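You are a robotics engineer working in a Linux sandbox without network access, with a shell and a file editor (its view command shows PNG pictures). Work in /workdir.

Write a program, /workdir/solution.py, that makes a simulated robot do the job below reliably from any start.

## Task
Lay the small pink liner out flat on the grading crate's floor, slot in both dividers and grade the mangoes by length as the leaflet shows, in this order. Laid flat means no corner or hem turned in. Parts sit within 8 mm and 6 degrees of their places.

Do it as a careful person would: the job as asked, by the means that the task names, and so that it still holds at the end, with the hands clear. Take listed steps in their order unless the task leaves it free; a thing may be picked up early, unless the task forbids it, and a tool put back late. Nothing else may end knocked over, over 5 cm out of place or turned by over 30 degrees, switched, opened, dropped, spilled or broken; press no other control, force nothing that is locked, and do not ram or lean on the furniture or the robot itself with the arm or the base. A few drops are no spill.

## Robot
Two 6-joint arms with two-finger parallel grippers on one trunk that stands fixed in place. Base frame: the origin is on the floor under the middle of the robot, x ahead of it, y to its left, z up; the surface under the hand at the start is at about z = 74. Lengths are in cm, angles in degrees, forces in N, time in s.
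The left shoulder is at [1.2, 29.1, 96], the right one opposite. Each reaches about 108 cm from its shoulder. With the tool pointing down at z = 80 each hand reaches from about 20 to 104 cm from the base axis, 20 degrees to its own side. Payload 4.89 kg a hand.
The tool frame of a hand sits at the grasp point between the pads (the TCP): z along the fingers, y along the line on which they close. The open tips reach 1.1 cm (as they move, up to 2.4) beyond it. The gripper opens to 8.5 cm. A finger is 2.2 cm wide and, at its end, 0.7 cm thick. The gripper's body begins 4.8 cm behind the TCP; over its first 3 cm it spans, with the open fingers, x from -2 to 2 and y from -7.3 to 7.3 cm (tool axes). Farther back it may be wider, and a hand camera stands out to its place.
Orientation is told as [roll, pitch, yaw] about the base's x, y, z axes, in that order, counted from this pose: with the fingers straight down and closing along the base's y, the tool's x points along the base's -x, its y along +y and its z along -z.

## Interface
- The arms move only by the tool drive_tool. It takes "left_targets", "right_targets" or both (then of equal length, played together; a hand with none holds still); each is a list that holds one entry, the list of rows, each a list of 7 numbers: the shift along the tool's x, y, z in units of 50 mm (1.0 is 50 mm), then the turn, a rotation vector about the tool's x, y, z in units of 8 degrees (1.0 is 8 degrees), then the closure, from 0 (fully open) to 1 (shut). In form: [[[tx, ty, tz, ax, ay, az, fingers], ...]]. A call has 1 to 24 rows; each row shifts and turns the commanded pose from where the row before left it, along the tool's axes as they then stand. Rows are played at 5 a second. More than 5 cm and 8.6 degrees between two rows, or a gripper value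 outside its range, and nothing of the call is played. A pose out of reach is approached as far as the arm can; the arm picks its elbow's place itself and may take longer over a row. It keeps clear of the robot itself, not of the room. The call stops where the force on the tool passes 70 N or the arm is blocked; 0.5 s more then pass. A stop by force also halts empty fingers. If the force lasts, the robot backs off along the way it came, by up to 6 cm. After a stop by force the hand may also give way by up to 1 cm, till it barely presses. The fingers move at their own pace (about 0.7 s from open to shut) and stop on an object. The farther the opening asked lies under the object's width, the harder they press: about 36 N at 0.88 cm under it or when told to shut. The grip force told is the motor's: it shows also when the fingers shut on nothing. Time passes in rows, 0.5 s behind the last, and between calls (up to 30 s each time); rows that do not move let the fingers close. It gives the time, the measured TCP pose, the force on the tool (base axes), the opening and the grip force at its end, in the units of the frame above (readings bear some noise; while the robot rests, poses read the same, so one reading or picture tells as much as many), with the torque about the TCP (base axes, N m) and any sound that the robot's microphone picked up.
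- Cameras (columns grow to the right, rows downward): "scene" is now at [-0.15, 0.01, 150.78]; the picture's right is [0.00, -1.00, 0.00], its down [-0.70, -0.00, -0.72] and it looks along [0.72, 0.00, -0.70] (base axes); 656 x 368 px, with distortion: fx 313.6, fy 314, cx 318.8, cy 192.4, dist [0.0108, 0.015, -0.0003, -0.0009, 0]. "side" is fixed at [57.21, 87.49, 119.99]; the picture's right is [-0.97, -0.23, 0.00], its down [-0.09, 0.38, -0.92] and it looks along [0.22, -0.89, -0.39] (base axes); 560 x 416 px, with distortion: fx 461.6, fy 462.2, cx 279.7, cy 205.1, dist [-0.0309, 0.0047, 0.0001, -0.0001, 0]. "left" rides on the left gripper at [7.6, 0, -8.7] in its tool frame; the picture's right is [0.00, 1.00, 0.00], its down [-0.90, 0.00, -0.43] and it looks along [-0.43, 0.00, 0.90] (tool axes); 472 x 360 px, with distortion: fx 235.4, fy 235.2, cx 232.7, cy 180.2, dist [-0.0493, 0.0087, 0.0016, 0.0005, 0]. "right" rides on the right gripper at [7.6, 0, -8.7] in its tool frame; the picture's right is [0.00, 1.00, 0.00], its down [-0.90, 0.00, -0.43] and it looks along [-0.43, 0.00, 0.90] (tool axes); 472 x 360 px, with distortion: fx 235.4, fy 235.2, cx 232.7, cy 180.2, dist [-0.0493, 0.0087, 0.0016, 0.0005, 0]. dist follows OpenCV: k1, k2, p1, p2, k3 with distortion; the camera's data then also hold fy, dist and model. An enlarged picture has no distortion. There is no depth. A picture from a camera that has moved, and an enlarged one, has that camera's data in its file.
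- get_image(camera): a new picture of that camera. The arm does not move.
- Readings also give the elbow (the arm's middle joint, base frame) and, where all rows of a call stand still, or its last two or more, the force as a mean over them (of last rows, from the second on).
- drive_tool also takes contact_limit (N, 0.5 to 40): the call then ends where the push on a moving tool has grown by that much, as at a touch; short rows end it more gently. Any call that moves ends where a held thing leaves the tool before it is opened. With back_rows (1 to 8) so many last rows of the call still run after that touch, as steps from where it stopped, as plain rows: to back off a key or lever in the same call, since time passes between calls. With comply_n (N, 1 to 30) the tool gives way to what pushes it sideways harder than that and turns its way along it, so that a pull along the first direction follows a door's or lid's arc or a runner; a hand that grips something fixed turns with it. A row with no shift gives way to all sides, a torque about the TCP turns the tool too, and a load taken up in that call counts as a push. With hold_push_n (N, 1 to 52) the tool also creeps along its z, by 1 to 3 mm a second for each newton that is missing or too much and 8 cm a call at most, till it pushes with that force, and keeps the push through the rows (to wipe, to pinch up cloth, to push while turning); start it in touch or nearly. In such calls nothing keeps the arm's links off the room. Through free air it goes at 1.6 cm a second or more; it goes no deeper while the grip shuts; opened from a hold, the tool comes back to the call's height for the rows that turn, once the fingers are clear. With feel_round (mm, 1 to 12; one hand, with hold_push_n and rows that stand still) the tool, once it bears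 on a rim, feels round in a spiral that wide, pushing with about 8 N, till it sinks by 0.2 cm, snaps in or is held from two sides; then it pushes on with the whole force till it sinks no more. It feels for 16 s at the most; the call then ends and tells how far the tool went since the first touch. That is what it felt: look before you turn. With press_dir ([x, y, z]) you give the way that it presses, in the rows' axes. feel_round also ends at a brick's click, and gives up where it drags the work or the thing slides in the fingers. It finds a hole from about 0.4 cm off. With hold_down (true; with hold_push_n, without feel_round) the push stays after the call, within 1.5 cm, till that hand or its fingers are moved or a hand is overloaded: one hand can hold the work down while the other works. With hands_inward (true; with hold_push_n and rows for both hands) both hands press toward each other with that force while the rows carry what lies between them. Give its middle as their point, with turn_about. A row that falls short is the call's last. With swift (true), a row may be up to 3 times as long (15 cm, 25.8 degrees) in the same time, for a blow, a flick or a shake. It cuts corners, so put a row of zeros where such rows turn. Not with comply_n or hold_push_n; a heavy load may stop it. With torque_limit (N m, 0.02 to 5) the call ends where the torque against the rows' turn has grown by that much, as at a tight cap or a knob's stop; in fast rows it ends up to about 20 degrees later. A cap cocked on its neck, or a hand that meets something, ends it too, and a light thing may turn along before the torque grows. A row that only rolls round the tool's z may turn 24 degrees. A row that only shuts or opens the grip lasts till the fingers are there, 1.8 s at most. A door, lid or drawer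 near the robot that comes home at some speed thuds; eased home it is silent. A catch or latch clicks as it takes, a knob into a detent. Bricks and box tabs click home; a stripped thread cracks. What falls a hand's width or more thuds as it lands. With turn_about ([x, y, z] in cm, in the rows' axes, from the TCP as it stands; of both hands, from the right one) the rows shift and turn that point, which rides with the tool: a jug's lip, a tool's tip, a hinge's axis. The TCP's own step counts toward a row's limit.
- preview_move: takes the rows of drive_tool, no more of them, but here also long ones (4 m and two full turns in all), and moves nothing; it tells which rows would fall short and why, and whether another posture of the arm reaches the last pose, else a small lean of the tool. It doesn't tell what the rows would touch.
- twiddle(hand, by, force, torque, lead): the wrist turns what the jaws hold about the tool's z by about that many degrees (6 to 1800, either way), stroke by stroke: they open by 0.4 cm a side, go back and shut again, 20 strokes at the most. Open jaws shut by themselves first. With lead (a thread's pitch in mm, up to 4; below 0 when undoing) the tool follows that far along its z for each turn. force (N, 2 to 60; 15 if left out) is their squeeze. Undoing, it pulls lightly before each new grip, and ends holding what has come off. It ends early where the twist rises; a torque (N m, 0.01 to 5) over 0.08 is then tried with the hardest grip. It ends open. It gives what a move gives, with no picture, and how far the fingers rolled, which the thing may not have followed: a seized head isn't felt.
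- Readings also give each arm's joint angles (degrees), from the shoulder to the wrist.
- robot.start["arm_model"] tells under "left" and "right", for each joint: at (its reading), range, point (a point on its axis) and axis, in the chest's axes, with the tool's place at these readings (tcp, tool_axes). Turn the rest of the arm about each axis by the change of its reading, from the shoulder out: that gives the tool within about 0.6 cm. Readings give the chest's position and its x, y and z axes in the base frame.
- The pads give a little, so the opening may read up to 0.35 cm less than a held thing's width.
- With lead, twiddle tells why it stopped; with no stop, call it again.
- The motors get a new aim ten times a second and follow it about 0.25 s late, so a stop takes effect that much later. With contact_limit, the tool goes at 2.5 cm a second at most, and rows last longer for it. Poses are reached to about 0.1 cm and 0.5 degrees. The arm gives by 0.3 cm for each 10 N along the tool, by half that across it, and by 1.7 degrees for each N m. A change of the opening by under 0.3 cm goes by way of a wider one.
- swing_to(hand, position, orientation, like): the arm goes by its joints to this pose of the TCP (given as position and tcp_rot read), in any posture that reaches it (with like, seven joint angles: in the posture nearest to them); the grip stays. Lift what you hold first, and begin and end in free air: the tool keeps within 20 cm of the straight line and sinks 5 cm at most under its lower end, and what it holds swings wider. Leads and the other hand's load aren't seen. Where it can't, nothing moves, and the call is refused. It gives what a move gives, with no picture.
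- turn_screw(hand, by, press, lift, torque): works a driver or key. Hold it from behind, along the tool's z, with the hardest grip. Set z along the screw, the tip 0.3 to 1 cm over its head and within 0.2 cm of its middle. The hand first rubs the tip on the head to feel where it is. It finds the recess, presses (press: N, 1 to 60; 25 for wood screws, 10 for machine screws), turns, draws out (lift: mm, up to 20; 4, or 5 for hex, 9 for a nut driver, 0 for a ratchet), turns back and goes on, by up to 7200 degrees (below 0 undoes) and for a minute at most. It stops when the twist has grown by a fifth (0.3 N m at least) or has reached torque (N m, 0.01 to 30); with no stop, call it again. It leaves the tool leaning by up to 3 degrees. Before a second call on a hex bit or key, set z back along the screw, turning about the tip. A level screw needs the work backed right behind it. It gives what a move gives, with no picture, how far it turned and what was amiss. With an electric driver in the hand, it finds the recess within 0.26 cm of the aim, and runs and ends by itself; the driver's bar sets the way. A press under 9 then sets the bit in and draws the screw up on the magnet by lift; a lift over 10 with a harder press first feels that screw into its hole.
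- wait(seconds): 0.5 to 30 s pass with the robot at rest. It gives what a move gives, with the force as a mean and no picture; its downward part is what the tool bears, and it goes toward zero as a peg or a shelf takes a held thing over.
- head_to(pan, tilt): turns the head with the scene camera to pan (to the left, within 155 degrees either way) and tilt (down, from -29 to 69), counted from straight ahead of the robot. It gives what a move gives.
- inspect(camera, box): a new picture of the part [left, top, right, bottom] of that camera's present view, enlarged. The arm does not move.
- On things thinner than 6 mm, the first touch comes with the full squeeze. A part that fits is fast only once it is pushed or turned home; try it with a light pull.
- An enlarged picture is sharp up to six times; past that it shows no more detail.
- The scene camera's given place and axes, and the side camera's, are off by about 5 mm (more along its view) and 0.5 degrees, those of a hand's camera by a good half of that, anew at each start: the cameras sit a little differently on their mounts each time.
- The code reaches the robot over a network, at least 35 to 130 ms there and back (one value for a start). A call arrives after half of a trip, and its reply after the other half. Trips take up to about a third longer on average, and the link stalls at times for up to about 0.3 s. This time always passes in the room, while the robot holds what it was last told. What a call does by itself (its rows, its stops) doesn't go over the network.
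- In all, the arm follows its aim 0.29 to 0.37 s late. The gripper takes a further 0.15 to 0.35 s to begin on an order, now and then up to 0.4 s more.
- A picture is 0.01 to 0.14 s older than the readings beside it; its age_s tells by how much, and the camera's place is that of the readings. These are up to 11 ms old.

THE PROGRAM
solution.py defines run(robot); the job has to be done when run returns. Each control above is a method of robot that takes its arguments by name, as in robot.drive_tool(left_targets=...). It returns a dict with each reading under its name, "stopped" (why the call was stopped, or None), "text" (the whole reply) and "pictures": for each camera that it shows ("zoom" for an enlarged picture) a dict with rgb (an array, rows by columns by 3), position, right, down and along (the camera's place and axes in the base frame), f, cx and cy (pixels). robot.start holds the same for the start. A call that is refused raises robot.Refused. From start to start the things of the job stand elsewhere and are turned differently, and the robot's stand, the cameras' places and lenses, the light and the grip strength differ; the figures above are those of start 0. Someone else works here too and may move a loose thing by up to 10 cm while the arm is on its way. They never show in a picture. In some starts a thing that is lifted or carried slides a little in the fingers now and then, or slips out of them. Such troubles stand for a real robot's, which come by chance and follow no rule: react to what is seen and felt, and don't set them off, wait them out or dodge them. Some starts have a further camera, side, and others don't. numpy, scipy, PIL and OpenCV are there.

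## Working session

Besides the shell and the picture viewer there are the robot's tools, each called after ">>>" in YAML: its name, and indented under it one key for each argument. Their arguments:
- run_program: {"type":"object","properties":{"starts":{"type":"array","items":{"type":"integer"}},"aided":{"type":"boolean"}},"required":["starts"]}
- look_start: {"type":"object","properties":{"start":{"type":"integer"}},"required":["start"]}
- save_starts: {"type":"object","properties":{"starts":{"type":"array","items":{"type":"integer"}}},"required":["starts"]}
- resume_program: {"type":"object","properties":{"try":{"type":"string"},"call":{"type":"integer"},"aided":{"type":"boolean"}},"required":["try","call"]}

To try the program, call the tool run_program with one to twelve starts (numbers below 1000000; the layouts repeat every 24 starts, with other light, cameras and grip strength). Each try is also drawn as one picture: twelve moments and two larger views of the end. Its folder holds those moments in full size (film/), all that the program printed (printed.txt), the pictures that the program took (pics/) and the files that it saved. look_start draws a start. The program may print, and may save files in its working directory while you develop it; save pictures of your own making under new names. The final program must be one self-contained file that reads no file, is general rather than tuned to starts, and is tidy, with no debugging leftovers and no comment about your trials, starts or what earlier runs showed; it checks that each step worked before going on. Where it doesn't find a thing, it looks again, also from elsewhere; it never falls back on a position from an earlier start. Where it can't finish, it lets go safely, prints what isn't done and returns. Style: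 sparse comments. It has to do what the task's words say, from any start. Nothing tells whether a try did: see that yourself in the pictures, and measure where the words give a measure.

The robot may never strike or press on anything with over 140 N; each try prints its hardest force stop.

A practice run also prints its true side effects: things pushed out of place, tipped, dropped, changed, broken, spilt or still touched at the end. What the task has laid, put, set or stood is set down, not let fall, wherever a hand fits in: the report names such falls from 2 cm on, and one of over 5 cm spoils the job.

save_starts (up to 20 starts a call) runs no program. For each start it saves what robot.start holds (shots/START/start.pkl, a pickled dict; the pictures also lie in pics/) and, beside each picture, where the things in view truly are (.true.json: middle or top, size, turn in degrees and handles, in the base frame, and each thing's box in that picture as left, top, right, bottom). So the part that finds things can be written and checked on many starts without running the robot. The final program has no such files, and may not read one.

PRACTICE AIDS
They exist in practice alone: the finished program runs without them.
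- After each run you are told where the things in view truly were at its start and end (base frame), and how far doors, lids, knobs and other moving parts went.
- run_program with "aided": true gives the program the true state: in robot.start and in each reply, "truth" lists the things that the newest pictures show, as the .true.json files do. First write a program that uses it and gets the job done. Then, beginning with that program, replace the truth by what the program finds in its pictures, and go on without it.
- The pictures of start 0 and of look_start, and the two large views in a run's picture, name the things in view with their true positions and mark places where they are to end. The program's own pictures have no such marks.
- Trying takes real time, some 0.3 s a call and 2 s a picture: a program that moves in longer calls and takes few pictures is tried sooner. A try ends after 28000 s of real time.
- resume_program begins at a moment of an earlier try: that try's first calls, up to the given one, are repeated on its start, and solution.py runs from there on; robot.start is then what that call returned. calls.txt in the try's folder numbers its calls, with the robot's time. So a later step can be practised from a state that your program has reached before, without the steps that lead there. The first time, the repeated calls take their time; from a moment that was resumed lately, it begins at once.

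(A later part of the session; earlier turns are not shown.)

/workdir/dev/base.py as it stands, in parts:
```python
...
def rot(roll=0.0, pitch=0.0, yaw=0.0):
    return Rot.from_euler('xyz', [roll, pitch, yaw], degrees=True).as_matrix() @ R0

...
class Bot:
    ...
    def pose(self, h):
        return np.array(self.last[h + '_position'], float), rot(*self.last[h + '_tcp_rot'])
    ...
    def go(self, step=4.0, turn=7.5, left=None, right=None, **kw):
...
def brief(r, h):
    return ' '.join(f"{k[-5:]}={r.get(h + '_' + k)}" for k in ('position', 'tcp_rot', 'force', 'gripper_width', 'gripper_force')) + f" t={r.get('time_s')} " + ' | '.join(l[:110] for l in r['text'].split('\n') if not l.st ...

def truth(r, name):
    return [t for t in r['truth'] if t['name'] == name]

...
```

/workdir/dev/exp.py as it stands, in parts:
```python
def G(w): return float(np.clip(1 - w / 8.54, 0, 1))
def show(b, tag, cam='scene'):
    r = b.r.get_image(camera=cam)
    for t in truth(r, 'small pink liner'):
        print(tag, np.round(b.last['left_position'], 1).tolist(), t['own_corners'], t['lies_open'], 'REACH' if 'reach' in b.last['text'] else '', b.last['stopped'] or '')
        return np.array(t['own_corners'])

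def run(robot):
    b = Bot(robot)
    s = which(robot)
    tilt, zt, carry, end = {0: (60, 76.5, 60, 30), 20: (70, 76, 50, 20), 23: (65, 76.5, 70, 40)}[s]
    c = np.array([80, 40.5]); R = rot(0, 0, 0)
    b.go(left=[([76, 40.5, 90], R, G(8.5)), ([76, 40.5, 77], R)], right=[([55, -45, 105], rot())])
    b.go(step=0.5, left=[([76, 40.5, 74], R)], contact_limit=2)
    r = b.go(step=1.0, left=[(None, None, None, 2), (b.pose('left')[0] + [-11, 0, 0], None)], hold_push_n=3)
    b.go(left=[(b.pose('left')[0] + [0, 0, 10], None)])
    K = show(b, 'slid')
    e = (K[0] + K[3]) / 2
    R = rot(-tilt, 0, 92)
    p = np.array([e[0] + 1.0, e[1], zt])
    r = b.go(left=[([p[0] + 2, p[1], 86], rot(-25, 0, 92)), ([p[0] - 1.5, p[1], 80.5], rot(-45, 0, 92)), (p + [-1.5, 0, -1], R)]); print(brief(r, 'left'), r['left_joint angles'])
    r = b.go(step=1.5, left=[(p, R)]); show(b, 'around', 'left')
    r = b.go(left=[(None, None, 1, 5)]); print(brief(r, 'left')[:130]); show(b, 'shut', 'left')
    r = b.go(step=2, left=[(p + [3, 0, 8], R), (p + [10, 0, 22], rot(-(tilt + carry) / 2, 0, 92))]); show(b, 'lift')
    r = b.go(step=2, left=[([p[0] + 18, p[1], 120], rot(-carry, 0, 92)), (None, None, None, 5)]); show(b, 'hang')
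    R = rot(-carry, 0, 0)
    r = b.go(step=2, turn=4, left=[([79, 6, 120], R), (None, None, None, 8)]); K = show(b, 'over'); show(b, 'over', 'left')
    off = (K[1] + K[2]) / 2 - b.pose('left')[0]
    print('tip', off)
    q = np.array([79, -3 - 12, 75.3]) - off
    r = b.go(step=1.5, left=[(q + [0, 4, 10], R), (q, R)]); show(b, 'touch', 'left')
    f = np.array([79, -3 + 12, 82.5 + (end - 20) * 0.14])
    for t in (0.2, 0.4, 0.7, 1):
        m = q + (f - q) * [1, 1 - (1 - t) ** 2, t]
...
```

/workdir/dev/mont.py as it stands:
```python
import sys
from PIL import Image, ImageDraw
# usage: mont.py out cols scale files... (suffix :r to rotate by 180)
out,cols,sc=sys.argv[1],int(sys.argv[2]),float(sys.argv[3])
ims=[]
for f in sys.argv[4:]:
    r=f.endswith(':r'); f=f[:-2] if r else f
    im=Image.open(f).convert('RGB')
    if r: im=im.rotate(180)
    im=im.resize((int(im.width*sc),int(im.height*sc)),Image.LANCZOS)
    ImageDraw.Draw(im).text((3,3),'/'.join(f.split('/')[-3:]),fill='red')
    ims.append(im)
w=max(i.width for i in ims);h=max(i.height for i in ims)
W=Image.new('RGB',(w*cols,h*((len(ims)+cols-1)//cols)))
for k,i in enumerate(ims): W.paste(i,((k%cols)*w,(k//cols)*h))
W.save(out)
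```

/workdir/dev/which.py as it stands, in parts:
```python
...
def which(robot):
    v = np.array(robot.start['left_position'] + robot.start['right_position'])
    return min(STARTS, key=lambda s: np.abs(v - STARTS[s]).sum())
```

>>> run_program:
  starts: [0,20,23]
  aided: true

```text
start 0: the program ran to its end; ended at 60 s after 35 calls; force stops 0; side effects: none; picture: runs/013_start0/film.png
truly, at the start (base frame, cm): small pink liner middle [80.0, 40.5, 74.1], its own corners [[63.9, 29.5, 74.0], [96.8, 30.7, 74.0], [96.1, 51.5, 74.0], [63.1, 50.4, 74.0]], 100% lying open; grading crate's floor top [79.0, -3.0, 74.8], turned -90.0 degrees; crate divider middle [88.2, 25.7, 79.1], turned -6.0 degrees; crate divider middle [87.8, 22.1, 79.1], turned -6.0 degrees; long netted mango middle [69.4, -30.0, 76.5], turned 7.0 degrees; long netted mango middle [96.4, -39.7, 76.5], turned 174.0 degrees; long netted mango middle [80.7, -50.7, 76.5], turned -21.0 degrees; medium netted mango middle [84.3, -30.4, 76.3], turned -176.0 degrees; medium netted mango middle [68.1, -39.0, 76.3], turned -3.0 degrees; medium netted mango middle [98.2, -51.1, 76.3], turned 7.0 degrees; short netted mango middle [105.5, -20.4, 76.1], turned 14.0 degrees; short netted mango middle [80.2, -39.7, 76.1], turned 180.0 degrees; short netted mango middle [65.8, -50.4, 76.1], turned 164.0 degrees; grading crate middle [79.0, -3.0, 79.5], turned -90.0 degrees
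truly, at the end (base frame, cm): small pink liner middle [69.0, 40.5, 74.1], its own corners [[52.9, 29.5, 73.7], [85.9, 30.6, 74.0], [85.2, 51.5, 74.0], [52.2, 50.4, 73.7]], 100% lying open; grading crate's floor top [79.0, -2.8, 74.8], turned -90.0 degrees; crate divider middle [88.2, 25.7, 79.1], turned -6.0 degrees; crate divider middle [87.8, 22.1, 79.1], turned -6.0 degrees; long netted mango middle [69.4, -30.0, 76.5], turned 7.0 degrees; long netted mango middle [96.4, -39.7, 76.5], turned 174.0 degrees; long netted mango middle [80.7, -50.7, 76.5], turned -21.0 degrees; medium netted mango middle [84.3, -30.4, 76.3], turned -176.0 degrees; medium netted mango middle [68.1, -39.0, 76.3], turned -3.0 degrees; medium netted mango middle [98.2, -51.1, 76.3], turned 7.0 degrees; short netted mango middle [105.5, -20.4, 76.1], turned 14.0 degrees; short netted mango middle [80.2, -39.7, 76.1], turned 180.0 degrees; short netted mango middle [65.8, -50.4, 76.1], turned 164.0 degrees; grading crate middle [79.0, -2.8, 79.5], turned -90.0 degrees; divider holder middle [88.0, 23.9, 75.1], turned -6.0 degrees; grading leaflet middle [112.8, 6.5, 87.3], turned -89.0 degrees
slid [64.9, 40.5, 85.1] [[52.9, 29.5, 73.7], [85.9, 30.6, 74.0], [85.2, 51.5, 74.0], [52.2, 50.4, 73.7]] 1.0  
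ition=[52.06, 39.93, 77.73] p_rot=[-53.1, 0.0, 92.2] force=[-0.6, 0.5, -1.4] width=8.54 force=0.1 t=15.0 left hand out of reach, approached as far as the arm can: row 18 (row 18: the arm would meet the robot's body; [-23.9, 57.5, 0.0, 151.2, 259.8, 72.8, 76.5]
around [52.2, 39.9, 77.6] [[52.9, 29.5, 73.7], [85.9, 30.6, 74.0], [85.2, 51.5, 74.0], [52.2, 50.4, 73.7]] 1.0 REACH 
ition=[52.19, 39.94, 77.6] p_rot=[-53.7, 0.0, 92.1] force=[0.0, -0.4, -0.1] width=0.0 force=28.2 t=19.0 
shut [52.2, 39.9, 77.6] [[52.9, 29.5, 73.7], [85.9, 30.6, 74.0], [85.2, 51.5, 74.0], [52.2, 50.4, 73.7]] 1.0  
lift [63.4, 39.9, 98.6] [[52.9, 29.5, 73.7], [85.9, 30.6, 74.0], [85.2, 51.5, 74.0], [52.2, 50.4, 73.7]] 1.0  
hang [71.5, 40.0, 119.9] [[52.9, 29.5, 73.7], [85.9, 30.6, 74.0], [85.2, 51.5, 74.0], [52.2, 50.4, 73.7]] 1.0  
over [79.1, 6.0, 120.1] [[52.9, 29.5, 73.7], [85.9, 30.6, 74.0], [85.2, 51.5, 74.0], [52.2, 50.4, 73.7]] 1.0  
over [79.1, 6.0, 120.1] [[52.9, 29.5, 73.7], [85.9, 30.6, 74.0], [85.2, 51.5, 74.0], [52.2, 50.4, 73.7]] 1.0  
tip [  6.44  35.03 -46.06]
touch [75.0, -23.9, 126.5] [[52.9, 29.5, 73.7], [85.9, 30.6, 74.0], [85.2, 51.5, 74.0], [52.2, 50.4, 73.7]] 1.0 REACH 
lay 0.2 [75.6, -24.7, 123.9] [[52.9, 29.5, 73.7], [85.9, 30.6, 74.0], [85.2, 51.5, 74.0], [52.2, 50.4, 73.7]] 1.0 REACH 
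lay 0.4 [79.1, -12.4, 106.5] [[52.9, 29.5, 73.7], [85.9, 30.6, 74.0], [85.2, 51.5, 74.0], [52.2, 50.4, 73.7]] 1.0  
lay 0.7 [78.9, 3.7, 95.1] [[52.9, 29.5, 73.7], [85.9, 30.6, 74.0], [85.2, 51.5, 74.0], [52.2, 50.4, 73.7]] 1.0  
lay 1 [79.0, 9.0, 83.9] [[52.9, 29.5, 73.7], [85.9, 30.6, 74.0], [85.2, 51.5, 74.0], [52.2, 50.4, 73.7]] 1.0  
open [79.0, 9.0, 83.9] [[52.9, 29.5, 73.7], [85.9, 30.6, 74.0], [85.2, 51.5, 74.0], [52.2, 50.4, 73.7]] 1.0  
back [79.0, 13.0, 90.8] [[52.9, 29.5, 73.7], [85.9, 30.6, 74.0], [85.2, 51.5, 74.0], [52.2, 50.4, 73.7]] 1.0  
end [72.1, -3.0, 100.1] [[52.9, 29.5, 73.7], [85.9, 30.6, 74.0], [85.2, 51.5, 74.0], [52.2, 50.4, 73.7]] 1.0

start 20: the program ran to its end; ended at 58 s after 35 calls; force stops 0; side effects: none; picture: runs/013_start20/film.png
truly, at the start (base frame, cm): small pink liner middle [80.0, 40.5, 74.1], its own corners [[63.9, 29.5, 74.0], [96.9, 30.6, 74.0], [96.1, 51.5, 74.0], [63.2, 50.4, 74.0]], 100% lying open; grading crate's floor top [79.0, -3.0, 74.8], turned -90.0 degrees; crate divider middle [79.9, 25.5, 79.1], turned 4.0 degrees; crate divider middle [80.1, 21.9, 79.1], turned 4.0 degrees; long netted mango middle [70.2, -30.6, 76.5], turned 2.0 degrees; long netted mango middle [94.2, -39.1, 76.5], turned -176.0 degrees; long netted mango middle [80.4, -49.3, 76.5], turned -5.0 degrees; medium netted mango middle [84.3, -30.2, 76.3], turned -178.0 degrees; medium netted mango middle [67.7, -39.0, 76.3], turned -5.0 degrees; medium netted mango middle [95.9, -47.5, 76.3], turned 6.0 degrees; short netted mango middle [98.0, -30.5, 76.1], turned -12.0 degrees; short netted mango middle [81.4, -38.7, 76.1], turned 178.0 degrees; short netted mango middle [66.8, -52.0, 76.1], turned -165.0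 degrees; divider holder middle [80.0, 23.7, 75.1], turned 4.0 degrees; grading crate middle [79.0, -3.0, 79.5], turned -90.0 degrees
truly, at the end (base frame, cm): small pink liner middle [69.1, 40.5, 74.1], its own corners [[53.0, 29.6, 73.8], [86.0, 30.7, 74.0], [85.3, 51.6, 74.0], [52.3, 50.4, 73.8]], 100% lying open; grading crate's floor top [79.0, -2.8, 74.8], turned -90.0 degrees; crate divider middle [79.9, 25.5, 79.1], turned 4.0 degrees; crate divider middle [80.1, 21.9, 79.1], turned 4.0 degrees; long netted mango middle [70.2, -30.6, 76.5], turned 2.0 degrees; long netted mango middle [94.2, -39.1, 76.5], turned -176.0 degrees; long netted mango middle [80.4, -49.3, 76.5], turned -5.0 degrees; medium netted mango middle [84.3, -30.2, 76.3], turned -178.0 degrees; medium netted mango middle [67.7, -39.0, 76.3], turned -5.0 degrees; medium netted mango middle [95.9, -47.5, 76.3], turned 6.0 degrees; short netted mango middle [98.0, -30.5, 76.1], turned -12.0 degrees; short netted mango middle [81.4, -38.7, 76.1], turned 178.0 degrees; short netted mango middle [66.8, -52.0, 76.1], turned -165.0 degrees; grading crate middle [79.0, -2.8, 79.5], turned -90.0 degrees; divider holder middle [80.0, 23.7, 75.1], turned 4.0 degrees; grading leaflet middle [106.5, -1.9, 87.3], turned -94.0 degrees
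slid [65.0, 40.5, 85.0] [[53.0, 29.6, 73.7], [86.0, 30.7, 74.0], [85.3, 51.6, 74.0], [52.3, 50.4, 73.8]] 1.0  
ition=[52.11, 40.15, 78.32] p_rot=[-54.6, 0.0, 92.3] force=[-0.6, -0.1, 0.8] width=8.51 force=0.0 t=14.8 left hand out of reach, approached as far as the arm can: row 18 (row 18: the arm would meet the robot's body; [-24.6, 57.9, 0.0, 151.4, 261.8, 71.9, 76.7]
around [52.1, 40.2, 78.3] [[53.0, 29.6, 73.7], [86.0, 30.7, 74.0], [85.3, 51.6, 74.0], [52.3, 50.4, 73.8]] 1.0 REACH 
ition=[52.13, 40.16, 78.29] p_rot=[-54.7, 0.0, 92.2] force=[0.8, 0.4, 0.0] width=0.04 force=20.8 t=18.7 
shut [52.1, 40.2, 78.3] [[53.0, 29.6, 73.8], [86.0, 30.7, 74.0], [85.3, 51.6, 74.0], [52.3, 50.4, 73.8]] 1.0  
lift [63.8, 39.9, 98.2] [[53.0, 29.6, 73.8], [86.0, 30.7, 74.0], [85.3, 51.6, 74.0], [52.3, 50.4, 73.8]] 1.0  
hang [71.6, 39.9, 119.9] [[53.0, 29.6, 73.8], [86.0, 30.7, 74.0], [85.3, 51.6, 74.0], [52.3, 50.4, 73.8]] 1.0  
over [78.9, 6.1, 119.9] [[53.0, 29.6, 73.8], [86.0, 30.7, 74.0], [85.3, 51.6, 74.0], [52.3, 50.4, 73.8]] 1.0  
over [78.9, 6.1, 119.9] [[53.0, 29.6, 73.8], [86.0, 30.7, 74.0], [85.3, 51.6, 74.0], [52.3, 50.4, 73.8]] 1.0  
tip [  6.73  35.06 -45.94]
touch [75.6, -18.5, 125.3] [[53.0, 29.6, 73.8], [86.0, 30.7, 74.0], [85.3, 51.6, 74.0], [52.3, 50.4, 73.8]] 1.0 REACH 
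lay 0.2 [75.8, -19.3, 124.1] [[53.0, 29.6, 73.8], [86.0, 30.7, 74.0], [85.3, 51.6, 74.0], [52.3, 50.4, 73.8]] 1.0 REACH 
lay 0.4 [79.0, -12.2, 105.8] [[53.0, 29.6, 73.8], [86.0, 30.7, 74.0], [85.3, 51.6, 74.0], [52.3, 50.4, 73.8]] 1.0  
lay 0.7 [78.8, 3.5, 94.1] [[53.0, 29.6, 73.8], [86.0, 30.7, 74.0], [85.3, 51.6, 74.0], [52.3, 50.4, 73.8]] 1.0  
lay 1 [78.9, 9.1, 82.4] [[53.0, 29.6, 73.8], [86.0, 30.7, 74.0], [85.3, 51.6, 74.0], [52.3, 50.4, 73.8]] 1.0  
open [78.9, 9.0, 82.5] [[53.0, 29.6, 73.8], [86.0, 30.7, 74.0], [85.3, 51.6, 74.0], [52.3, 50.4, 73.8]] 1.0  
back [78.9, 11.8, 90.0] [[53.0, 29.6, 73.8], [86.0, 30.7, 74.0], [85.3, 51.6, 74.0], [52.3, 50.4, 73.8]] 1.0  
end [72.2, -3.1, 100.1] [[53.0, 29.6, 73.8], [86.0, 30.7, 74.0], [85.3, 51.6, 74.0], [52.3, 50.4, 73.8]] 1.0

start 23: the program ran to its end; ended at 57 s after 35 calls; force stops 0; side effects: none; picture: runs/013_start23/film.png
truly, at the start (base frame, cm): small pink liner middle [80.0, 40.5, 74.1], its own corners [[63.9, 29.5, 74.0], [96.9, 30.6, 74.0], [96.1, 51.5, 74.0], [63.2, 50.4, 74.0]], 100% lying open; grading crate's floor top [79.0, -3.0, 74.8], turned -90.0 degrees; crate divider middle [81.6, 24.5, 79.1], turned -4.0 degrees; crate divider middle [81.4, 20.9, 79.1], turned -4.0 degrees; long netted mango middle [70.5, -29.2, 76.5], turned -5.0 degrees; long netted mango middle [94.4, -38.9, 76.5], turned -178.0 degrees; long netted mango middle [80.9, -50.4, 76.5], turned 4.0 degrees; medium netted mango middle [84.7, -28.3, 76.3], turned -172.0 degrees; medium netted mango middle [68.9, -39.5, 76.3], turned 4.0 degrees; medium netted mango middle [99.1, -49.7, 76.3], turned -9.0 degrees; short netted mango middle [99.7, -25.0, 76.1], turned -10.0 degrees; short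 netted mango middle [81.9, -37.9, 76.1], turned -179.0 degrees; short netted mango middle [66.5, -48.8, 76.1], turned 165.0 degrees; grading crate middle [79.0, -3.0, 79.5], turned -90.0 degrees; divider holder middle [81.5, 22.7, 75.1], turned -4.0 degrees
truly, at the end (base frame, cm): small pink liner middle [68.9, 40.5, 74.1], its own corners [[52.8, 29.5, 73.7], [85.8, 30.6, 74.0], [85.1, 51.5, 74.0], [52.1, 50.3, 73.7]], 100% lying open; grading crate's floor top [79.0, -3.0, 74.8], turned -90.0 degrees; crate divider middle [81.6, 24.5, 79.1], turned -4.0 degrees; crate divider middle [81.4, 20.9, 79.1], turned -4.0 degrees; long netted mango middle [70.5, -29.2, 76.5], turned -5.0 degrees; long netted mango middle [94.4, -38.9, 76.5], turned -178.0 degrees; long netted mango middle [80.9, -50.4, 76.5], turned 4.0 degrees; medium netted mango middle [84.7, -28.3, 76.3], turned -172.0 degrees; medium netted mango middle [68.9, -39.5, 76.3], turned 4.0 degrees; medium netted mango middle [99.1, -49.7, 76.3], turned -9.0 degrees; short netted mango middle [99.7, -25.0, 76.1], turned -10.0 degrees; short netted mango middle [81.9, -37.9, 76.1], turned -179.0 degrees; short netted mango middle [66.5, -48.8, 76.1], turned 165.0 degrees; grading crate middle [79.0, -3.0, 79.5], turned -90.0 degrees; divider holder middle [81.5, 22.7, 75.1], turned -4.0 degrees
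slid [65.0, 40.5, 85.1] [[52.8, 29.5, 73.7], [85.8, 30.6, 74.0], [85.1, 51.5, 74.0], [52.1, 50.3, 73.7]] 1.0  
ition=[51.76, 39.84, 78.27] p_rot=[-53.5, 0.1, 92.0] force=[-0.3, -0.6, -0.5] width=8.51 force=0.0 t=14.3 left hand out of reach, approached as far as the arm can: row 18 (row 18: the arm would meet the robot's body; [-24.3, 57.2, 0.0, 152.0, 260.6, 72.2, 76.4]
around [51.9, 39.8, 78.1] [[52.8, 29.5, 73.7], [85.8, 30.6, 74.0], [85.1, 51.5, 74.0], [52.1, 50.3, 73.7]] 1.0 REACH 
ition=[51.87, 39.82, 78.12] p_rot=[-54.1, 0.2, 92.0] force=[0.8, 0.1, -0.1] width=0.02 force=33.3 t=17.9 
shut [51.9, 39.8, 78.1] [[52.8, 29.5, 73.7], [85.8, 30.6, 74.0], [85.1, 51.5, 74.0], [52.1, 50.3, 73.7]] 1.0  
lift [63.6, 39.9, 98.6] [[52.8, 29.5, 73.7], [85.8, 30.6, 74.0], [85.1, 51.5, 74.0], [52.1, 50.3, 73.7]] 1.0  
hang [71.5, 39.7, 120.0] [[52.8, 29.5, 73.7], [85.8, 30.6, 74.0], [85.1, 51.5, 74.0], [52.1, 50.3, 73.7]] 1.0  
over [79.0, 6.2, 120.2] [[52.8, 29.5, 73.7], [85.8, 30.6, 74.0], [85.1, 51.5, 74.0], [52.1, 50.3, 73.7]] 1.0  
over [79.0, 6.2, 120.2] [[52.8, 29.5, 73.7], [85.8, 30.6, 74.0], [85.1, 51.5, 74.0], [52.1, 50.3, 73.7]] 1.0  
tip [  6.5   34.82 -46.18]
touch [74.3, -27.6, 127.2] [[52.8, 29.5, 73.7], [85.8, 30.6, 74.0], [85.1, 51.5, 74.0], [52.1, 50.3, 73.7]] 1.0 REACH 
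lay 0.2 [76.7, -28.3, 120.1] [[52.8, 29.5, 73.7], [85.8, 30.6, 74.0], [85.1, 51.5, 74.0], [52.1, 50.3, 73.7]] 1.0 REACH 
lay 0.4 [79.1, -11.9, 107.1] [[52.8, 29.5, 73.7], [85.8, 30.6, 74.0], [85.1, 51.5, 74.0], [52.1, 50.3, 73.7]] 1.0  
lay 0.7 [79.0, 3.8, 96.0] [[52.8, 29.5, 73.7], [85.8, 30.6, 74.0], [85.1, 51.5, 74.0], [52.1, 50.3, 73.7]] 1.0  
lay 1 [79.0, 9.0, 85.5] [[52.8, 29.5, 73.7], [85.8, 30.6, 74.0], [85.1, 51.5, 74.0], [52.1, 50.3, 73.7]] 1.0  
open [79.0, 9.0, 85.5] [[52.8, 29.5, 73.7], [85.8, 30.6, 74.0], [85.1, 51.5, 74.0], [52.1, 50.3, 73.7]] 1.0  
back [79.0, 14.1, 91.6] [[52.8, 29.5, 73.7], [85.8, 30.6, 74.0], [85.1, 51.5, 74.0], [52.1, 50.3, 73.7]] 1.0  
end [72.0, -3.1, 100.1] [[52.8, 29.5, 73.7], [85.8, 30.6, 74.0], [85.1, 51.5, 74.0], [52.1, 50.3, 73.7]] 1.0
```

```bash
cd /workdir; python3 - <<'E'
s=open('dev/exp.py').read()
a=s.index("    R = rot(-tilt, 0, 92)"); b=s.index("    r = b.go(step=2, left=[([p[0] + 18")
s=s[:a]+'''    R = rot(-tilt, 0, 92)
    p = np.array([e[0], e[1], 0])
    r = b.go(left=[(p + [2, 0, 86], rot(-25, 0, 92), G(7)), (p + [0.2, 0, 80], R), (p + [0.2, 0, 75.1], R)]); print(brief(r, 'left'), r['left_joint angles'])
    r = b.go(step=1, left=[(p + [4, 0, 75.1], R)]); show(b, 'around', 'left')
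    r = b.go(left=[(p + [4 - 2.3 * t, 0, 75.1 + (zt - 75.1) * t], R, G(7 * (1 - t))) for t in np.linspace(0.1, 1, 10)] + [(None, None, 1, 3)]); print(brief(r, 'left')[:130]); show(b, 'shut', 'left')
    if r['left_gripper_width'] < 0.07: return
    r = b.go(step=2, left=[(p + [4, 0, 86], R), (p + [10, 0, 98], rot(-(tilt + carry) / 2, 0, 92))]); show(b, 'lift')
'''+s[b:]
s=s.replace("{0: (60, 76.5, 60, 30), 20: (70, 76, 50, 20), 23: (65, 76.5, 70, 40)}","{0: (46, 78.6, 60, 30), 20: (46, 80, 50, 20), 23: (46, 77.5, 70, 40)}").replace("[-11, 0, 0]","[-10.5, 0, 0]")
open('dev/exp.py','w').write(s)
E
(cat dev/base.py; echo; cat dev/which.py; echo; cat dev/exp.py) > solution.py
```

```text
(no output)
```

>>> run_program:
  starts: [0,20,23]
  aided: true

```text
start 0: the program ran to its end; ended at 53 s after 34 calls; force stops 0; side effects: none; picture: runs/014_start0/film.png
truly, at the start (base frame, cm): small pink liner middle [80.0, 40.5, 74.1], its own corners [[63.9, 29.5, 74.0], [96.8, 30.7, 74.0], [96.1, 51.5, 74.0], [63.1, 50.4, 74.0]], 100% lying open; grading crate's floor top [79.0, -3.0, 74.8], turned -90.0 degrees; crate divider middle [88.2, 25.7, 79.1], turned -6.0 degrees; crate divider middle [87.8, 22.1, 79.1], turned -6.0 degrees; long netted mango middle [69.4, -30.0, 76.5], turned 7.0 degrees; long netted mango middle [96.4, -39.7, 76.5], turned 174.0 degrees; long netted mango middle [80.7, -50.7, 76.5], turned -21.0 degrees; medium netted mango middle [84.3, -30.4, 76.3], turned -176.0 degrees; medium netted mango middle [68.1, -39.0, 76.3], turned -3.0 degrees; medium netted mango middle [98.2, -51.1, 76.3], turned 7.0 degrees; short netted mango middle [105.5, -20.4, 76.1], turned 14.0 degrees; short netted mango middle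 [80.2, -39.7, 76.1], turned 180.0 degrees; short netted mango middle [65.8, -50.4, 76.1], turned 164.0 degrees; grading crate middle [79.0, -3.0, 79.5], turned -90.0 degrees
truly, at the end (base frame, cm): small pink liner middle [79.1, -2.5, 75.8], its own corners [[70.1, 13.6, 74.8], [70.2, -19.3, 74.8], [90.9, -17.4, 74.9], [84.8, 14.7, 76.9]], 87% lying open; grading crate's floor top [79.0, -3.0, 74.8], turned -90.0 degrees; crate divider middle [88.2, 25.7, 79.1], turned -6.0 degrees; crate divider middle [87.8, 22.1, 79.1], turned -6.0 degrees; long netted mango middle [69.4, -30.0, 76.5], turned 7.0 degrees; long netted mango middle [96.4, -39.7, 76.5], turned 174.0 degrees; long netted mango middle [80.7, -50.7, 76.5], turned -21.0 degrees; medium netted mango middle [84.3, -30.4, 76.3], turned -176.0 degrees; medium netted mango middle [68.1, -39.0, 76.3], turned -3.0 degrees; medium netted mango middle [98.2, -51.1, 76.3], turned 7.0 degrees; short netted mango middle [105.5, -20.4, 76.1], turned 14.0 degrees; short netted mango middle [80.2, -39.7, 76.1], turned 180.0 degrees; short netted mango middle [65.8, -50.4, 76.1], turned 164.0 degrees; grading crate middle [79.0, -3.0, 79.5], turned -90.0 degrees; divider holder middle [88.0, 23.9, 75.1], turned -6.0 degrees; grading leaflet middle [112.8, 6.5, 87.3], turned -89.0 degrees
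slid [65.5, 40.5, 85.0] [[53.5, 29.6, 73.8], [86.4, 30.6, 74.0], [85.7, 51.5, 74.0], [52.7, 50.4, 73.8]] 1.0  
ition=[53.31, 39.92, 75.12] p_rot=[-46.0, 0.2, 91.8] force=[-0.5, 0.9, 0.1] width=7.04 force=0.0 t=15.0  [-21.6, 53.2, 0.0, 148.3, 245.7, 75.8, 76.1]
around [57.2, 40.1, 75.1] [[53.5, 29.6, 73.8], [86.5, 30.6, 74.0], [85.7, 51.5, 74.0], [52.7, 50.4, 73.8]] 1.0  
ition=[54.83, 40.06, 78.54] p_rot=[-46.2, 0.1, 91.8] force=[-0.4, 0.5, 0.1] width=0.15 force=29.4 t=20.2 
shut [54.8, 40.1, 78.5] [[52.7, 30.7, 75.5], [85.6, 32.2, 74.0], [83.0, 52.9, 74.1], [50.7, 45.8, 74.2]] 0.89  
lift [63.1, 40.1, 98.0] [[62.4, 30.0, 98.5], [84.0, 33.0, 74.0], [85.1, 52.5, 77.3], [59.5, 49.9, 98.0]] 0.72  
hang [71.2, 39.9, 119.9] [[70.8, 29.9, 121.1], [88.8, 32.7, 93.6], [89.1, 53.4, 96.0], [71.8, 49.6, 123.9]] 0.57  
over [78.9, 6.0, 120.0] [[69.0, 6.5, 121.4], [71.0, -11.3, 93.7], [91.7, -12.2, 96.0], [88.5, 4.9, 124.1]] 0.57  
over [78.9, 6.0, 120.0] [[69.0, 6.5, 121.4], [71.0, -11.3, 93.7], [91.7, -12.2, 96.0], [88.5, 4.9, 124.1]] 0.57  
tip [  2.44 -17.73 -25.19]
touch [76.6, 2.7, 100.4] [[66.7, 3.3, 101.7], [68.7, -15.6, 74.8], [89.4, -15.4, 76.4], [86.3, 1.7, 104.4]] 0.58  
lay 0.2 [79.0, 5.0, 97.2] [[69.2, 6.9, 97.2], [70.7, -16.3, 74.8], [91.0, -15.1, 74.8], [89.4, 7.5, 98.0]] 0.68  
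lay 0.4 [79.1, 6.8, 93.8] [[69.7, 9.5, 92.6], [70.5, -16.8, 74.8], [91.0, -16.1, 76.0], [88.3, 11.5, 91.9]] 0.76  
lay 0.7 [79.0, 8.4, 88.9] [[71.1, 12.7, 85.5], [71.4, -17.8, 74.8], [91.1, -15.4, 77.4], [85.5, 14.3, 85.8]] 0.77  
lay 1 [79.0, 9.0, 84.0] [[75.1, 13.9, 78.8], [70.8, -18.1, 75.6], [91.1, -15.9, 76.8], [85.0, 14.6, 81.5]] 0.76  
open [79.0, 9.0, 84.0] [[71.3, 13.5, 79.0], [70.4, -19.0, 74.8], [91.0, -17.0, 75.8], [85.4, 14.0, 81.2]] 0.83  
back [78.9, 13.0, 90.8] [[70.1, 13.6, 74.8], [70.2, -19.3, 74.8], [90.9, -17.4, 74.9], [84.8, 14.7, 76.9]] 0.87  
end [72.0, -2.8, 100.1] [[70.1, 13.6, 74.8], [70.2, -19.3, 74.8], [90.9, -17.4, 74.9], [84.8, 14.7, 76.9]] 0.87

start 20: the program ran to its end; ended at 52 s after 34 calls; force stops 0; side effects: none; picture: runs/014_start20/film.png
truly, at the start (base frame, cm): small pink liner middle [80.0, 40.5, 74.1], its own corners [[63.9, 29.5, 74.0], [96.9, 30.6, 74.0], [96.1, 51.5, 74.0], [63.2, 50.4, 74.0]], 100% lying open; grading crate's floor top [79.0, -3.0, 74.8], turned -90.0 degrees; crate divider middle [79.9, 25.5, 79.1], turned 4.0 degrees; crate divider middle [80.1, 21.9, 79.1], turned 4.0 degrees; long netted mango middle [70.2, -30.6, 76.5], turned 2.0 degrees; long netted mango middle [94.2, -39.1, 76.5], turned -176.0 degrees; long netted mango middle [80.4, -49.3, 76.5], turned -5.0 degrees; medium netted mango middle [84.3, -30.2, 76.3], turned -178.0 degrees; medium netted mango middle [67.7, -39.0, 76.3], turned -5.0 degrees; medium netted mango middle [95.9, -47.5, 76.3], turned 6.0 degrees; short netted mango middle [98.0, -30.5, 76.1], turned -12.0 degrees; short netted mango middle [81.4, -38.7, 76.1], turned 178.0 degrees; short netted mango middle [66.8, -52.0, 76.1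], turned -165.0 degrees; divider holder middle [80.0, 23.7, 75.1], turned 4.0 degrees; grading crate middle [79.0, -3.0, 79.5], turned -90.0 degrees
truly, at the end (base frame, cm): small pink liner middle [79.3, -3.0, 76.4], its own corners [[74.8, 12.5, 74.8], [70.0, -19.5, 74.8], [90.8, -17.9, 74.8], [84.0, 14.3, 76.0]], 81% lying open; grading crate's floor top [79.0, -2.8, 74.8], turned -90.0 degrees; crate divider middle [79.9, 25.5, 79.1], turned 4.0 degrees; crate divider middle [80.1, 21.9, 79.1], turned 4.0 degrees; long netted mango middle [70.2, -30.6, 76.5], turned 2.0 degrees; long netted mango middle [94.2, -39.1, 76.5], turned -176.0 degrees; long netted mango middle [80.4, -49.3, 76.5], turned -5.0 degrees; medium netted mango middle [84.3, -30.2, 76.3], turned -178.0 degrees; medium netted mango middle [67.7, -39.0, 76.3], turned -5.0 degrees; medium netted mango middle [95.9, -47.5, 76.3], turned 6.0 degrees; short netted mango middle [98.0, -30.5, 76.1], turned -12.0 degrees; short netted mango middle [81.4, -38.7, 76.1], turned 178.0 degrees; short netted mango middle [66.8, -52.0, 76.1], turned -165.0 degrees; grading crate middle [79.0, -2.8, 79.5], turned -90.0 degrees; divider holder middle [80.0, 23.7, 75.1], turned 4.0 degrees; grading leaflet middle [106.5, -1.9, 87.3], turned -94.0 degrees
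slid [65.6, 40.5, 85.0] [[53.5, 29.6, 73.8], [86.5, 30.7, 74.0], [85.8, 51.6, 74.0], [52.8, 50.4, 73.8]] 1.0  
ition=[53.28, 40.08, 74.96] p_rot=[-46.0, 0.0, 92.0] force=[-0.6, 0.0, 0.5] width=7.04 force=0.1 t=14.8  [-21.6, 53.6, 0.0, 148.1, 246.1, 76.0, 76.1]
around [57.2, 40.0, 75.3] [[53.7, 29.6, 73.8], [86.7, 30.7, 74.0], [85.9, 51.6, 74.0], [52.9, 50.4, 73.8]] 1.0  
ition=[54.93, 39.98, 79.98] p_rot=[-46.0, 0.0, 92.1] force=[0.7, 0.2, 0.1] width=0.16 force=28.0 t=19.9 
shut [54.9, 40.0, 80.0] [[54.7, 30.0, 77.9], [87.0, 33.3, 74.0], [83.4, 53.6, 74.0], [51.6, 44.7, 74.6]] 0.86  
lift [63.1, 40.0, 98.2] [[63.3, 29.8, 97.6], [85.9, 33.5, 74.0], [84.7, 52.8, 75.5], [58.5, 48.7, 95.1]] 0.73  
hang [71.0, 40.0, 120.0] [[71.3, 29.8, 119.4], [93.3, 33.8, 95.2], [93.7, 53.1, 98.4], [67.1, 49.3, 117.5]] 0.73  
over [79.1, 6.0, 119.9] [[69.0, 5.9, 119.6], [72.5, -10.6, 91.3], [92.1, -8.4, 92.3], [88.2, 9.8, 119.6]] 0.55  
over [79.1, 6.0, 119.9] [[69.0, 5.9, 119.6], [72.5, -10.6, 91.3], [92.1, -8.4, 92.3], [88.2, 9.8, 119.6]] 0.55  
tip [  3.22 -15.54 -28.11]
touch [75.8, 0.6, 103.3] [[65.7, 0.7, 102.9], [69.0, -16.2, 74.8], [88.6, -13.7, 75.5], [84.8, 4.6, 102.7]] 0.55  
lay 0.2 [78.9, 3.6, 99.2] [[69.1, 4.8, 97.6], [71.9, -18.9, 74.8], [90.9, -13.3, 74.8], [85.9, 9.2, 96.0]] 0.61  
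lay 0.4 [79.2, 6.0, 95.1] [[70.8, 9.2, 91.4], [71.5, -18.7, 74.8], [91.1, -15.2, 76.8], [84.7, 12.1, 89.9]] 0.68  
lay 0.7 [78.9, 8.1, 88.8] [[75.5, 11.7, 83.2], [70.8, -18.8, 75.1], [91.1, -16.5, 76.4], [84.4, 13.2, 84.4]] 0.71  
lay 1 [79.0, 9.1, 82.6] [[78.6, 11.4, 76.5], [70.5, -18.6, 77.3], [90.9, -16.7, 74.8], [83.0, 14.7, 77.9]] 0.72  
open [79.0, 9.1, 82.6] [[76.2, 12.2, 75.0], [70.3, -19.3, 74.9], [90.9, -17.0, 74.8], [82.6, 14.6, 76.8]] 0.77  
back [79.0, 11.8, 90.0] [[74.8, 12.5, 74.8], [70.0, -19.5, 74.8], [90.8, -17.9, 74.8], [84.0, 14.3, 76.0]] 0.81  
end [71.9, -3.0, 100.0] [[74.8, 12.5, 74.8], [70.0, -19.5, 74.8], [90.8, -17.9, 74.8], [84.0, 14.3, 76.0]] 0.81

start 23: the program ran to its end; ended at 53 s after 35 calls; force stops 1, the hardest at 85 N; side effects: none; picture: runs/014_start23/film.png
truly, at the start (base frame, cm): small pink liner middle [80.0, 40.5, 74.1], its own corners [[63.9, 29.5, 74.0], [96.9, 30.6, 74.0], [96.1, 51.5, 74.0], [63.2, 50.4, 74.0]], 100% lying open; grading crate's floor top [79.0, -3.0, 74.8], turned -90.0 degrees; crate divider middle [81.6, 24.5, 79.1], turned -4.0 degrees; crate divider middle [81.4, 20.9, 79.1], turned -4.0 degrees; long netted mango middle [70.5, -29.2, 76.5], turned -5.0 degrees; long netted mango middle [94.4, -38.9, 76.5], turned -178.0 degrees; long netted mango middle [80.9, -50.4, 76.5], turned 4.0 degrees; medium netted mango middle [84.7, -28.3, 76.3], turned -172.0 degrees; medium netted mango middle [68.9, -39.5, 76.3], turned 4.0 degrees; medium netted mango middle [99.1, -49.7, 76.3], turned -9.0 degrees; short netted mango middle [99.7, -25.0, 76.1], turned -10.0 degrees; short netted mango middle [81.9, -37.9, 76.1], turned -179.0 degrees; short netted mango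 middle [66.5, -48.8, 76.1], turned 165.0 degrees; grading crate middle [79.0, -3.0, 79.5], turned -90.0 degrees; divider holder middle [81.5, 22.7, 75.1], turned -4.0 degrees
truly, at the end (base frame, cm): small pink liner middle [79.2, -4.0, 75.2], its own corners [[68.8, 12.4, 76.1], [68.8, -20.5, 74.8], [89.7, -20.4, 74.8], [89.3, 12.5, 76.8]], 100% lying open; grading crate's floor top [79.2, -5.3, 74.8], turned -90.0 degrees; crate divider middle [82.2, 24.2, 79.1], turned -3.0 degrees; crate divider middle [82.3, 20.2, 79.1], turned -3.0 degrees; long netted mango middle [70.6, -30.0, 76.5], turned -5.0 degrees; long netted mango middle [94.4, -38.9, 76.5], turned -178.0 degrees; long netted mango middle [80.9, -50.4, 76.5], turned 4.0 degrees; medium netted mango middle [84.5, -29.5, 76.4], turned -176.0 degrees; medium netted mango middle [68.9, -39.5, 76.3], turned 4.0 degrees; medium netted mango middle [99.1, -49.7, 76.3], turned -9.0 degrees; short netted mango middle [99.7, -25.0, 76.1], turned -10.0 degrees; short netted mango middle [81.9, -37.9, 76.1], turned -179.0 degrees; short netted mango middle [66.5, -48.8, 76.1], turned 165.0 degrees; grading crate middle [79.2, -5.3, 79.5], turned -90.0 degrees; divider holder middle [82.1, 22.2, 75.1], turned -3.0 degrees
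slid [65.5, 40.5, 85.1] [[53.4, 29.5, 73.7], [86.4, 30.6, 74.0], [85.6, 51.5, 74.0], [52.7, 50.3, 73.8]] 1.0  
ition=[53.14, 39.91, 75.04] p_rot=[-46.0, 0.0, 92.0] force=[-0.1, -0.9, -0.5] width=7.03 force=0.1 t=14.3  [-21.5, 53.6, 0.0, 148.4, 246.2, 76.1, 76.1]
around [57.1, 39.8, 75.0] [[53.4, 29.5, 73.8], [86.4, 30.6, 74.0], [85.6, 51.5, 74.0], [52.7, 50.3, 73.8]] 1.0  
ition=[54.73, 39.93, 77.59] p_rot=[-46.1, -0.1, 91.9] force=[0.1, -0.1, -0.4] width=0.16 force=32.0 t=19.2 
shut [54.7, 39.9, 77.6] [[52.3, 30.2, 76.0], [85.1, 30.7, 74.0], [84.5, 51.7, 74.0], [52.3, 50.2, 79.1]] 1.0  
lift [63.1, 40.0, 98.0] [[61.8, 29.9, 98.2], [91.3, 31.8, 83.6], [89.4, 52.6, 83.0], [62.5, 49.8, 101.8]] 0.89  
hang [71.0, 39.8, 119.9] [[69.7, 29.7, 119.4], [101.5, 31.9, 110.9], [99.8, 52.6, 110.9], [69.5, 49.6, 123.4]] 0.97  
over [79.0, 6.0, 120.1] [[69.0, 7.8, 119.7], [69.9, -24.2, 111.5], [90.7, -23.3, 111.2], [88.8, 7.1, 123.7]] 0.97  
over [79.0, 6.0, 120.1] [[69.0, 7.8, 119.7], [69.9, -24.2, 111.5], [90.7, -23.3, 111.2], [88.8, 7.1, 123.7]] 0.97  
tip [  1.3  -29.79  -8.73]
touch [78.1, 15.4, 86.5] [[68.1, 17.1, 85.6], [69.6, -14.6, 76.4], [90.3, -13.4, 76.7], [87.8, 16.4, 90.4]] 0.96  
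lay 0.2 [78.8, 14.3, 86.3] [[68.9, 16.1, 85.4], [70.2, -15.1, 74.8], [90.9, -14.3, 76.0], [88.5, 15.1, 90.4]] 0.93  stopped in row 3 (left hand): the force on the tool passed its limit at 85 N (the readings are from after the stop); the commanded pose is now the measured one
lay 0.4 [79.2, 11.8, 86.1] [[69.3, 13.7, 85.4], [70.2, -17.4, 74.8], [91.1, -16.6, 74.8], [89.6, 13.4, 87.9]] 0.94  
lay 0.7 [79.2, 9.8, 85.6] [[69.3, 11.9, 85.3], [69.3, -18.9, 74.8], [90.3, -18.9, 74.8], [89.7, 11.9, 85.9]] 0.94  
lay 1 [79.0, 8.8, 85.2] [[69.1, 10.9, 85.1], [69.1, -19.7, 74.8], [90.1, -19.8, 74.8], [89.6, 10.5, 86.9]] 0.93  
open [79.1, 8.7, 85.8] [[69.2, 11.3, 85.5], [69.1, -19.2, 74.8], [90.1, -19.4, 74.8], [89.7, 11.0, 86.7]] 0.92  
back [78.6, 13.5, 89.0] [[68.8, 12.4, 76.1], [68.8, -20.5, 74.8], [89.7, -20.4, 74.8], [89.3, 12.5, 76.7]] 1.0  
end [72.0, -2.9, 100.2] [[68.8, 12.4, 76.1], [68.8, -20.5, 74.8], [89.7, -20.4, 74.8], [89.3, 12.5, 76.8]] 1.0
```

```bash
cd /workdir; python3 dev/mont.py dev/m.png 5 0.75 $(for s in 0 23; do ls runs/014_start$s/pics/*left.png | grep -v 000_ | sed -n '1p;2p;3p;8p;11p' | sed 's/$/:r/'; done)
```

```text
(no output)
```

View /workdir/dev/m.png

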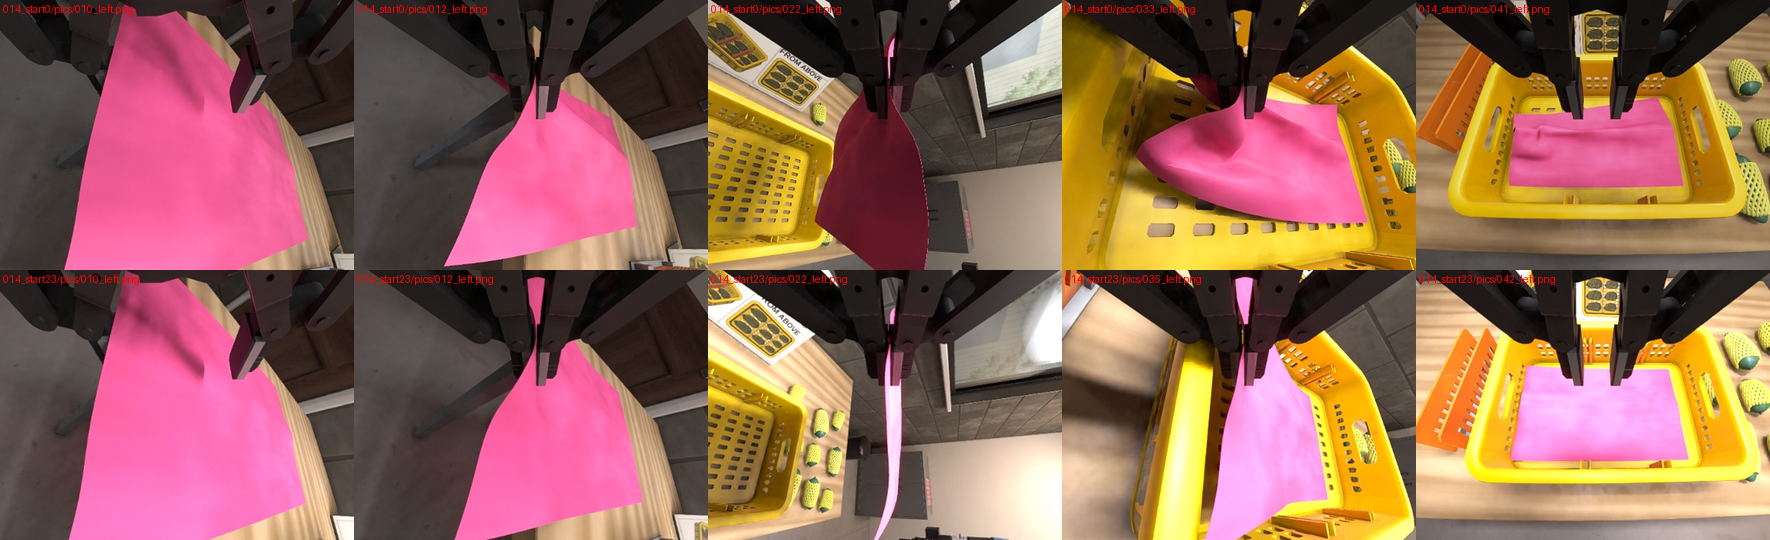

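```bash
cd /workdir; python3 -c "import mujoco" ; cat > dev/exp.py <<'E'

def G(w): return float(np.clip(1 - w / 8.54, 0, 1))
def show(b, tag, cam='scene'):
    r = b.r.get_image(camera=cam)
    for t in truth(r, 'small pink liner'):
        print(tag, ' '.join('%.1f' % v for v in b.last['left_position']), '|', ' , '.join(' '.join('%.1f' % v for v in c) for c in t['own_corners']), '|', t['top_z'], t['lies_open'], 'REACH' if 'reach' in b.last['text'] else '', (b.last['stopped'] or '')[:20])
        return np.array(t['own_corners'])

def run(robot):
    b = Bot(robot)
    s = which(robot)
    tilt = 46
    zt, carry, z0, rel = {0: (77.5, 46, 75.1, 0), 20: (76.8, 46, 75.1, 1), 23: (77.5, 60, 75.1, 1), 10: (76.8, 60, 75.1, 0), 15: (76.0, 52, 75.1, 0), 18: (77.0, 55, 75.8, 1)}[s]
    c = np.array([80, 40.5]); R = rot(0, 0, 0)
    b.go(left=[([76, 40.5, 90], R, G(8.5)), ([76, 40.5, 77], R)], right=[([55, -45, 105], rot())])
    b.go(step=0.5, left=[([76, 40.5, 74], R)], contact_limit=2)
    r = b.go(step=1.0, left=[(None, None, None, 2), (b.pose('left')[0] + [-10.5, 0, 0], None)], hold_push_n=3)
    b.go(left=[(b.pose('left')[0] + [0, 0, 10], None)])
    e = np.array([53.1, 40.0])
    R = rot(-tilt, 0, 92)
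    p = np.array([e[0], e[1], 0])
    r = b.go(left=[(p + [2, 0, 86], rot(-25, 0, 92), G(7)), (p + [0.2, 0, 80], R), (p + [0.2, 0, z0], R)])
    x0 = 4 - (z0 - 75.1)
    r = b.go(step=1, left=[(p + [x0, 0, z0], R)])
    r = b.go(left=[(p + [x0 - 2.3 * t, 0, z0 + (zt - z0) * t], R, G(7 * (1 - t))) for t in np.linspace(0.1, 1, 10)] + [(None, None, 1, 3)]); show(b, 'shut', 'left')
    if r['left_gripper_width'] < 0.07: return
    r = b.go(step=2, left=[(p + [4, 0, 86], R), (p + [10, 0, 98], rot(-(tilt + carry) / 2, 0, 92))]); show(b, 'lift')
    r = b.go(step=2, left=[([p[0] + 14, p[1], 118], rot(-carry, 0, 92))])
    R = rot(-carry, 0, 0)
    r = b.go(step=2, turn=4, left=[([79, 8, 118], R), (None, None, None, 5)]); K = show(b, 'over', 'left')
    off = (K[1] + K[2]) / 2 - b.pose('left')[0]
    q = np.array([79, -3 - 15.5, 75.8]) - off
    r = b.go(step=1.5, left=[(q + [0, 1, 10], R), (q, R)]); show(b, 'touch', 'left')
    f = np.array([79, -3 + 12.7, 87.0])
    for t in (0.5, 1):
        m = q + (f - q) * [1, 1 - (1 - t) ** 1.4, t]
        r = b.go(step=1, left=[(m, rot(-(carry + (46 - carry) * t), 0, 0))]); show(b, f'lay {t}', 'left')
    r = b.go(left=[(None, None, G(1.5), 3)])
    p, R = b.pose('left')
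    if rel:
        r = b.go(step=1, turn=4, left=[(p + [0, 1.2, 0.8], rot(-5, 0, 0))]); show(b, 'pivot', 'left')
    r = b.go(step=1, left=[(b.pose('left')[0] - 6 * b.pose('left')[1][:, 2], None)])
    r = b.go(left=[([72, -3, 100], rot())]); show(b, 'end', 'left')
E
(cat dev/base.py; echo; cat dev/which.py; echo; cat dev/exp.py) > solution.py
```

```text
(no output)
```

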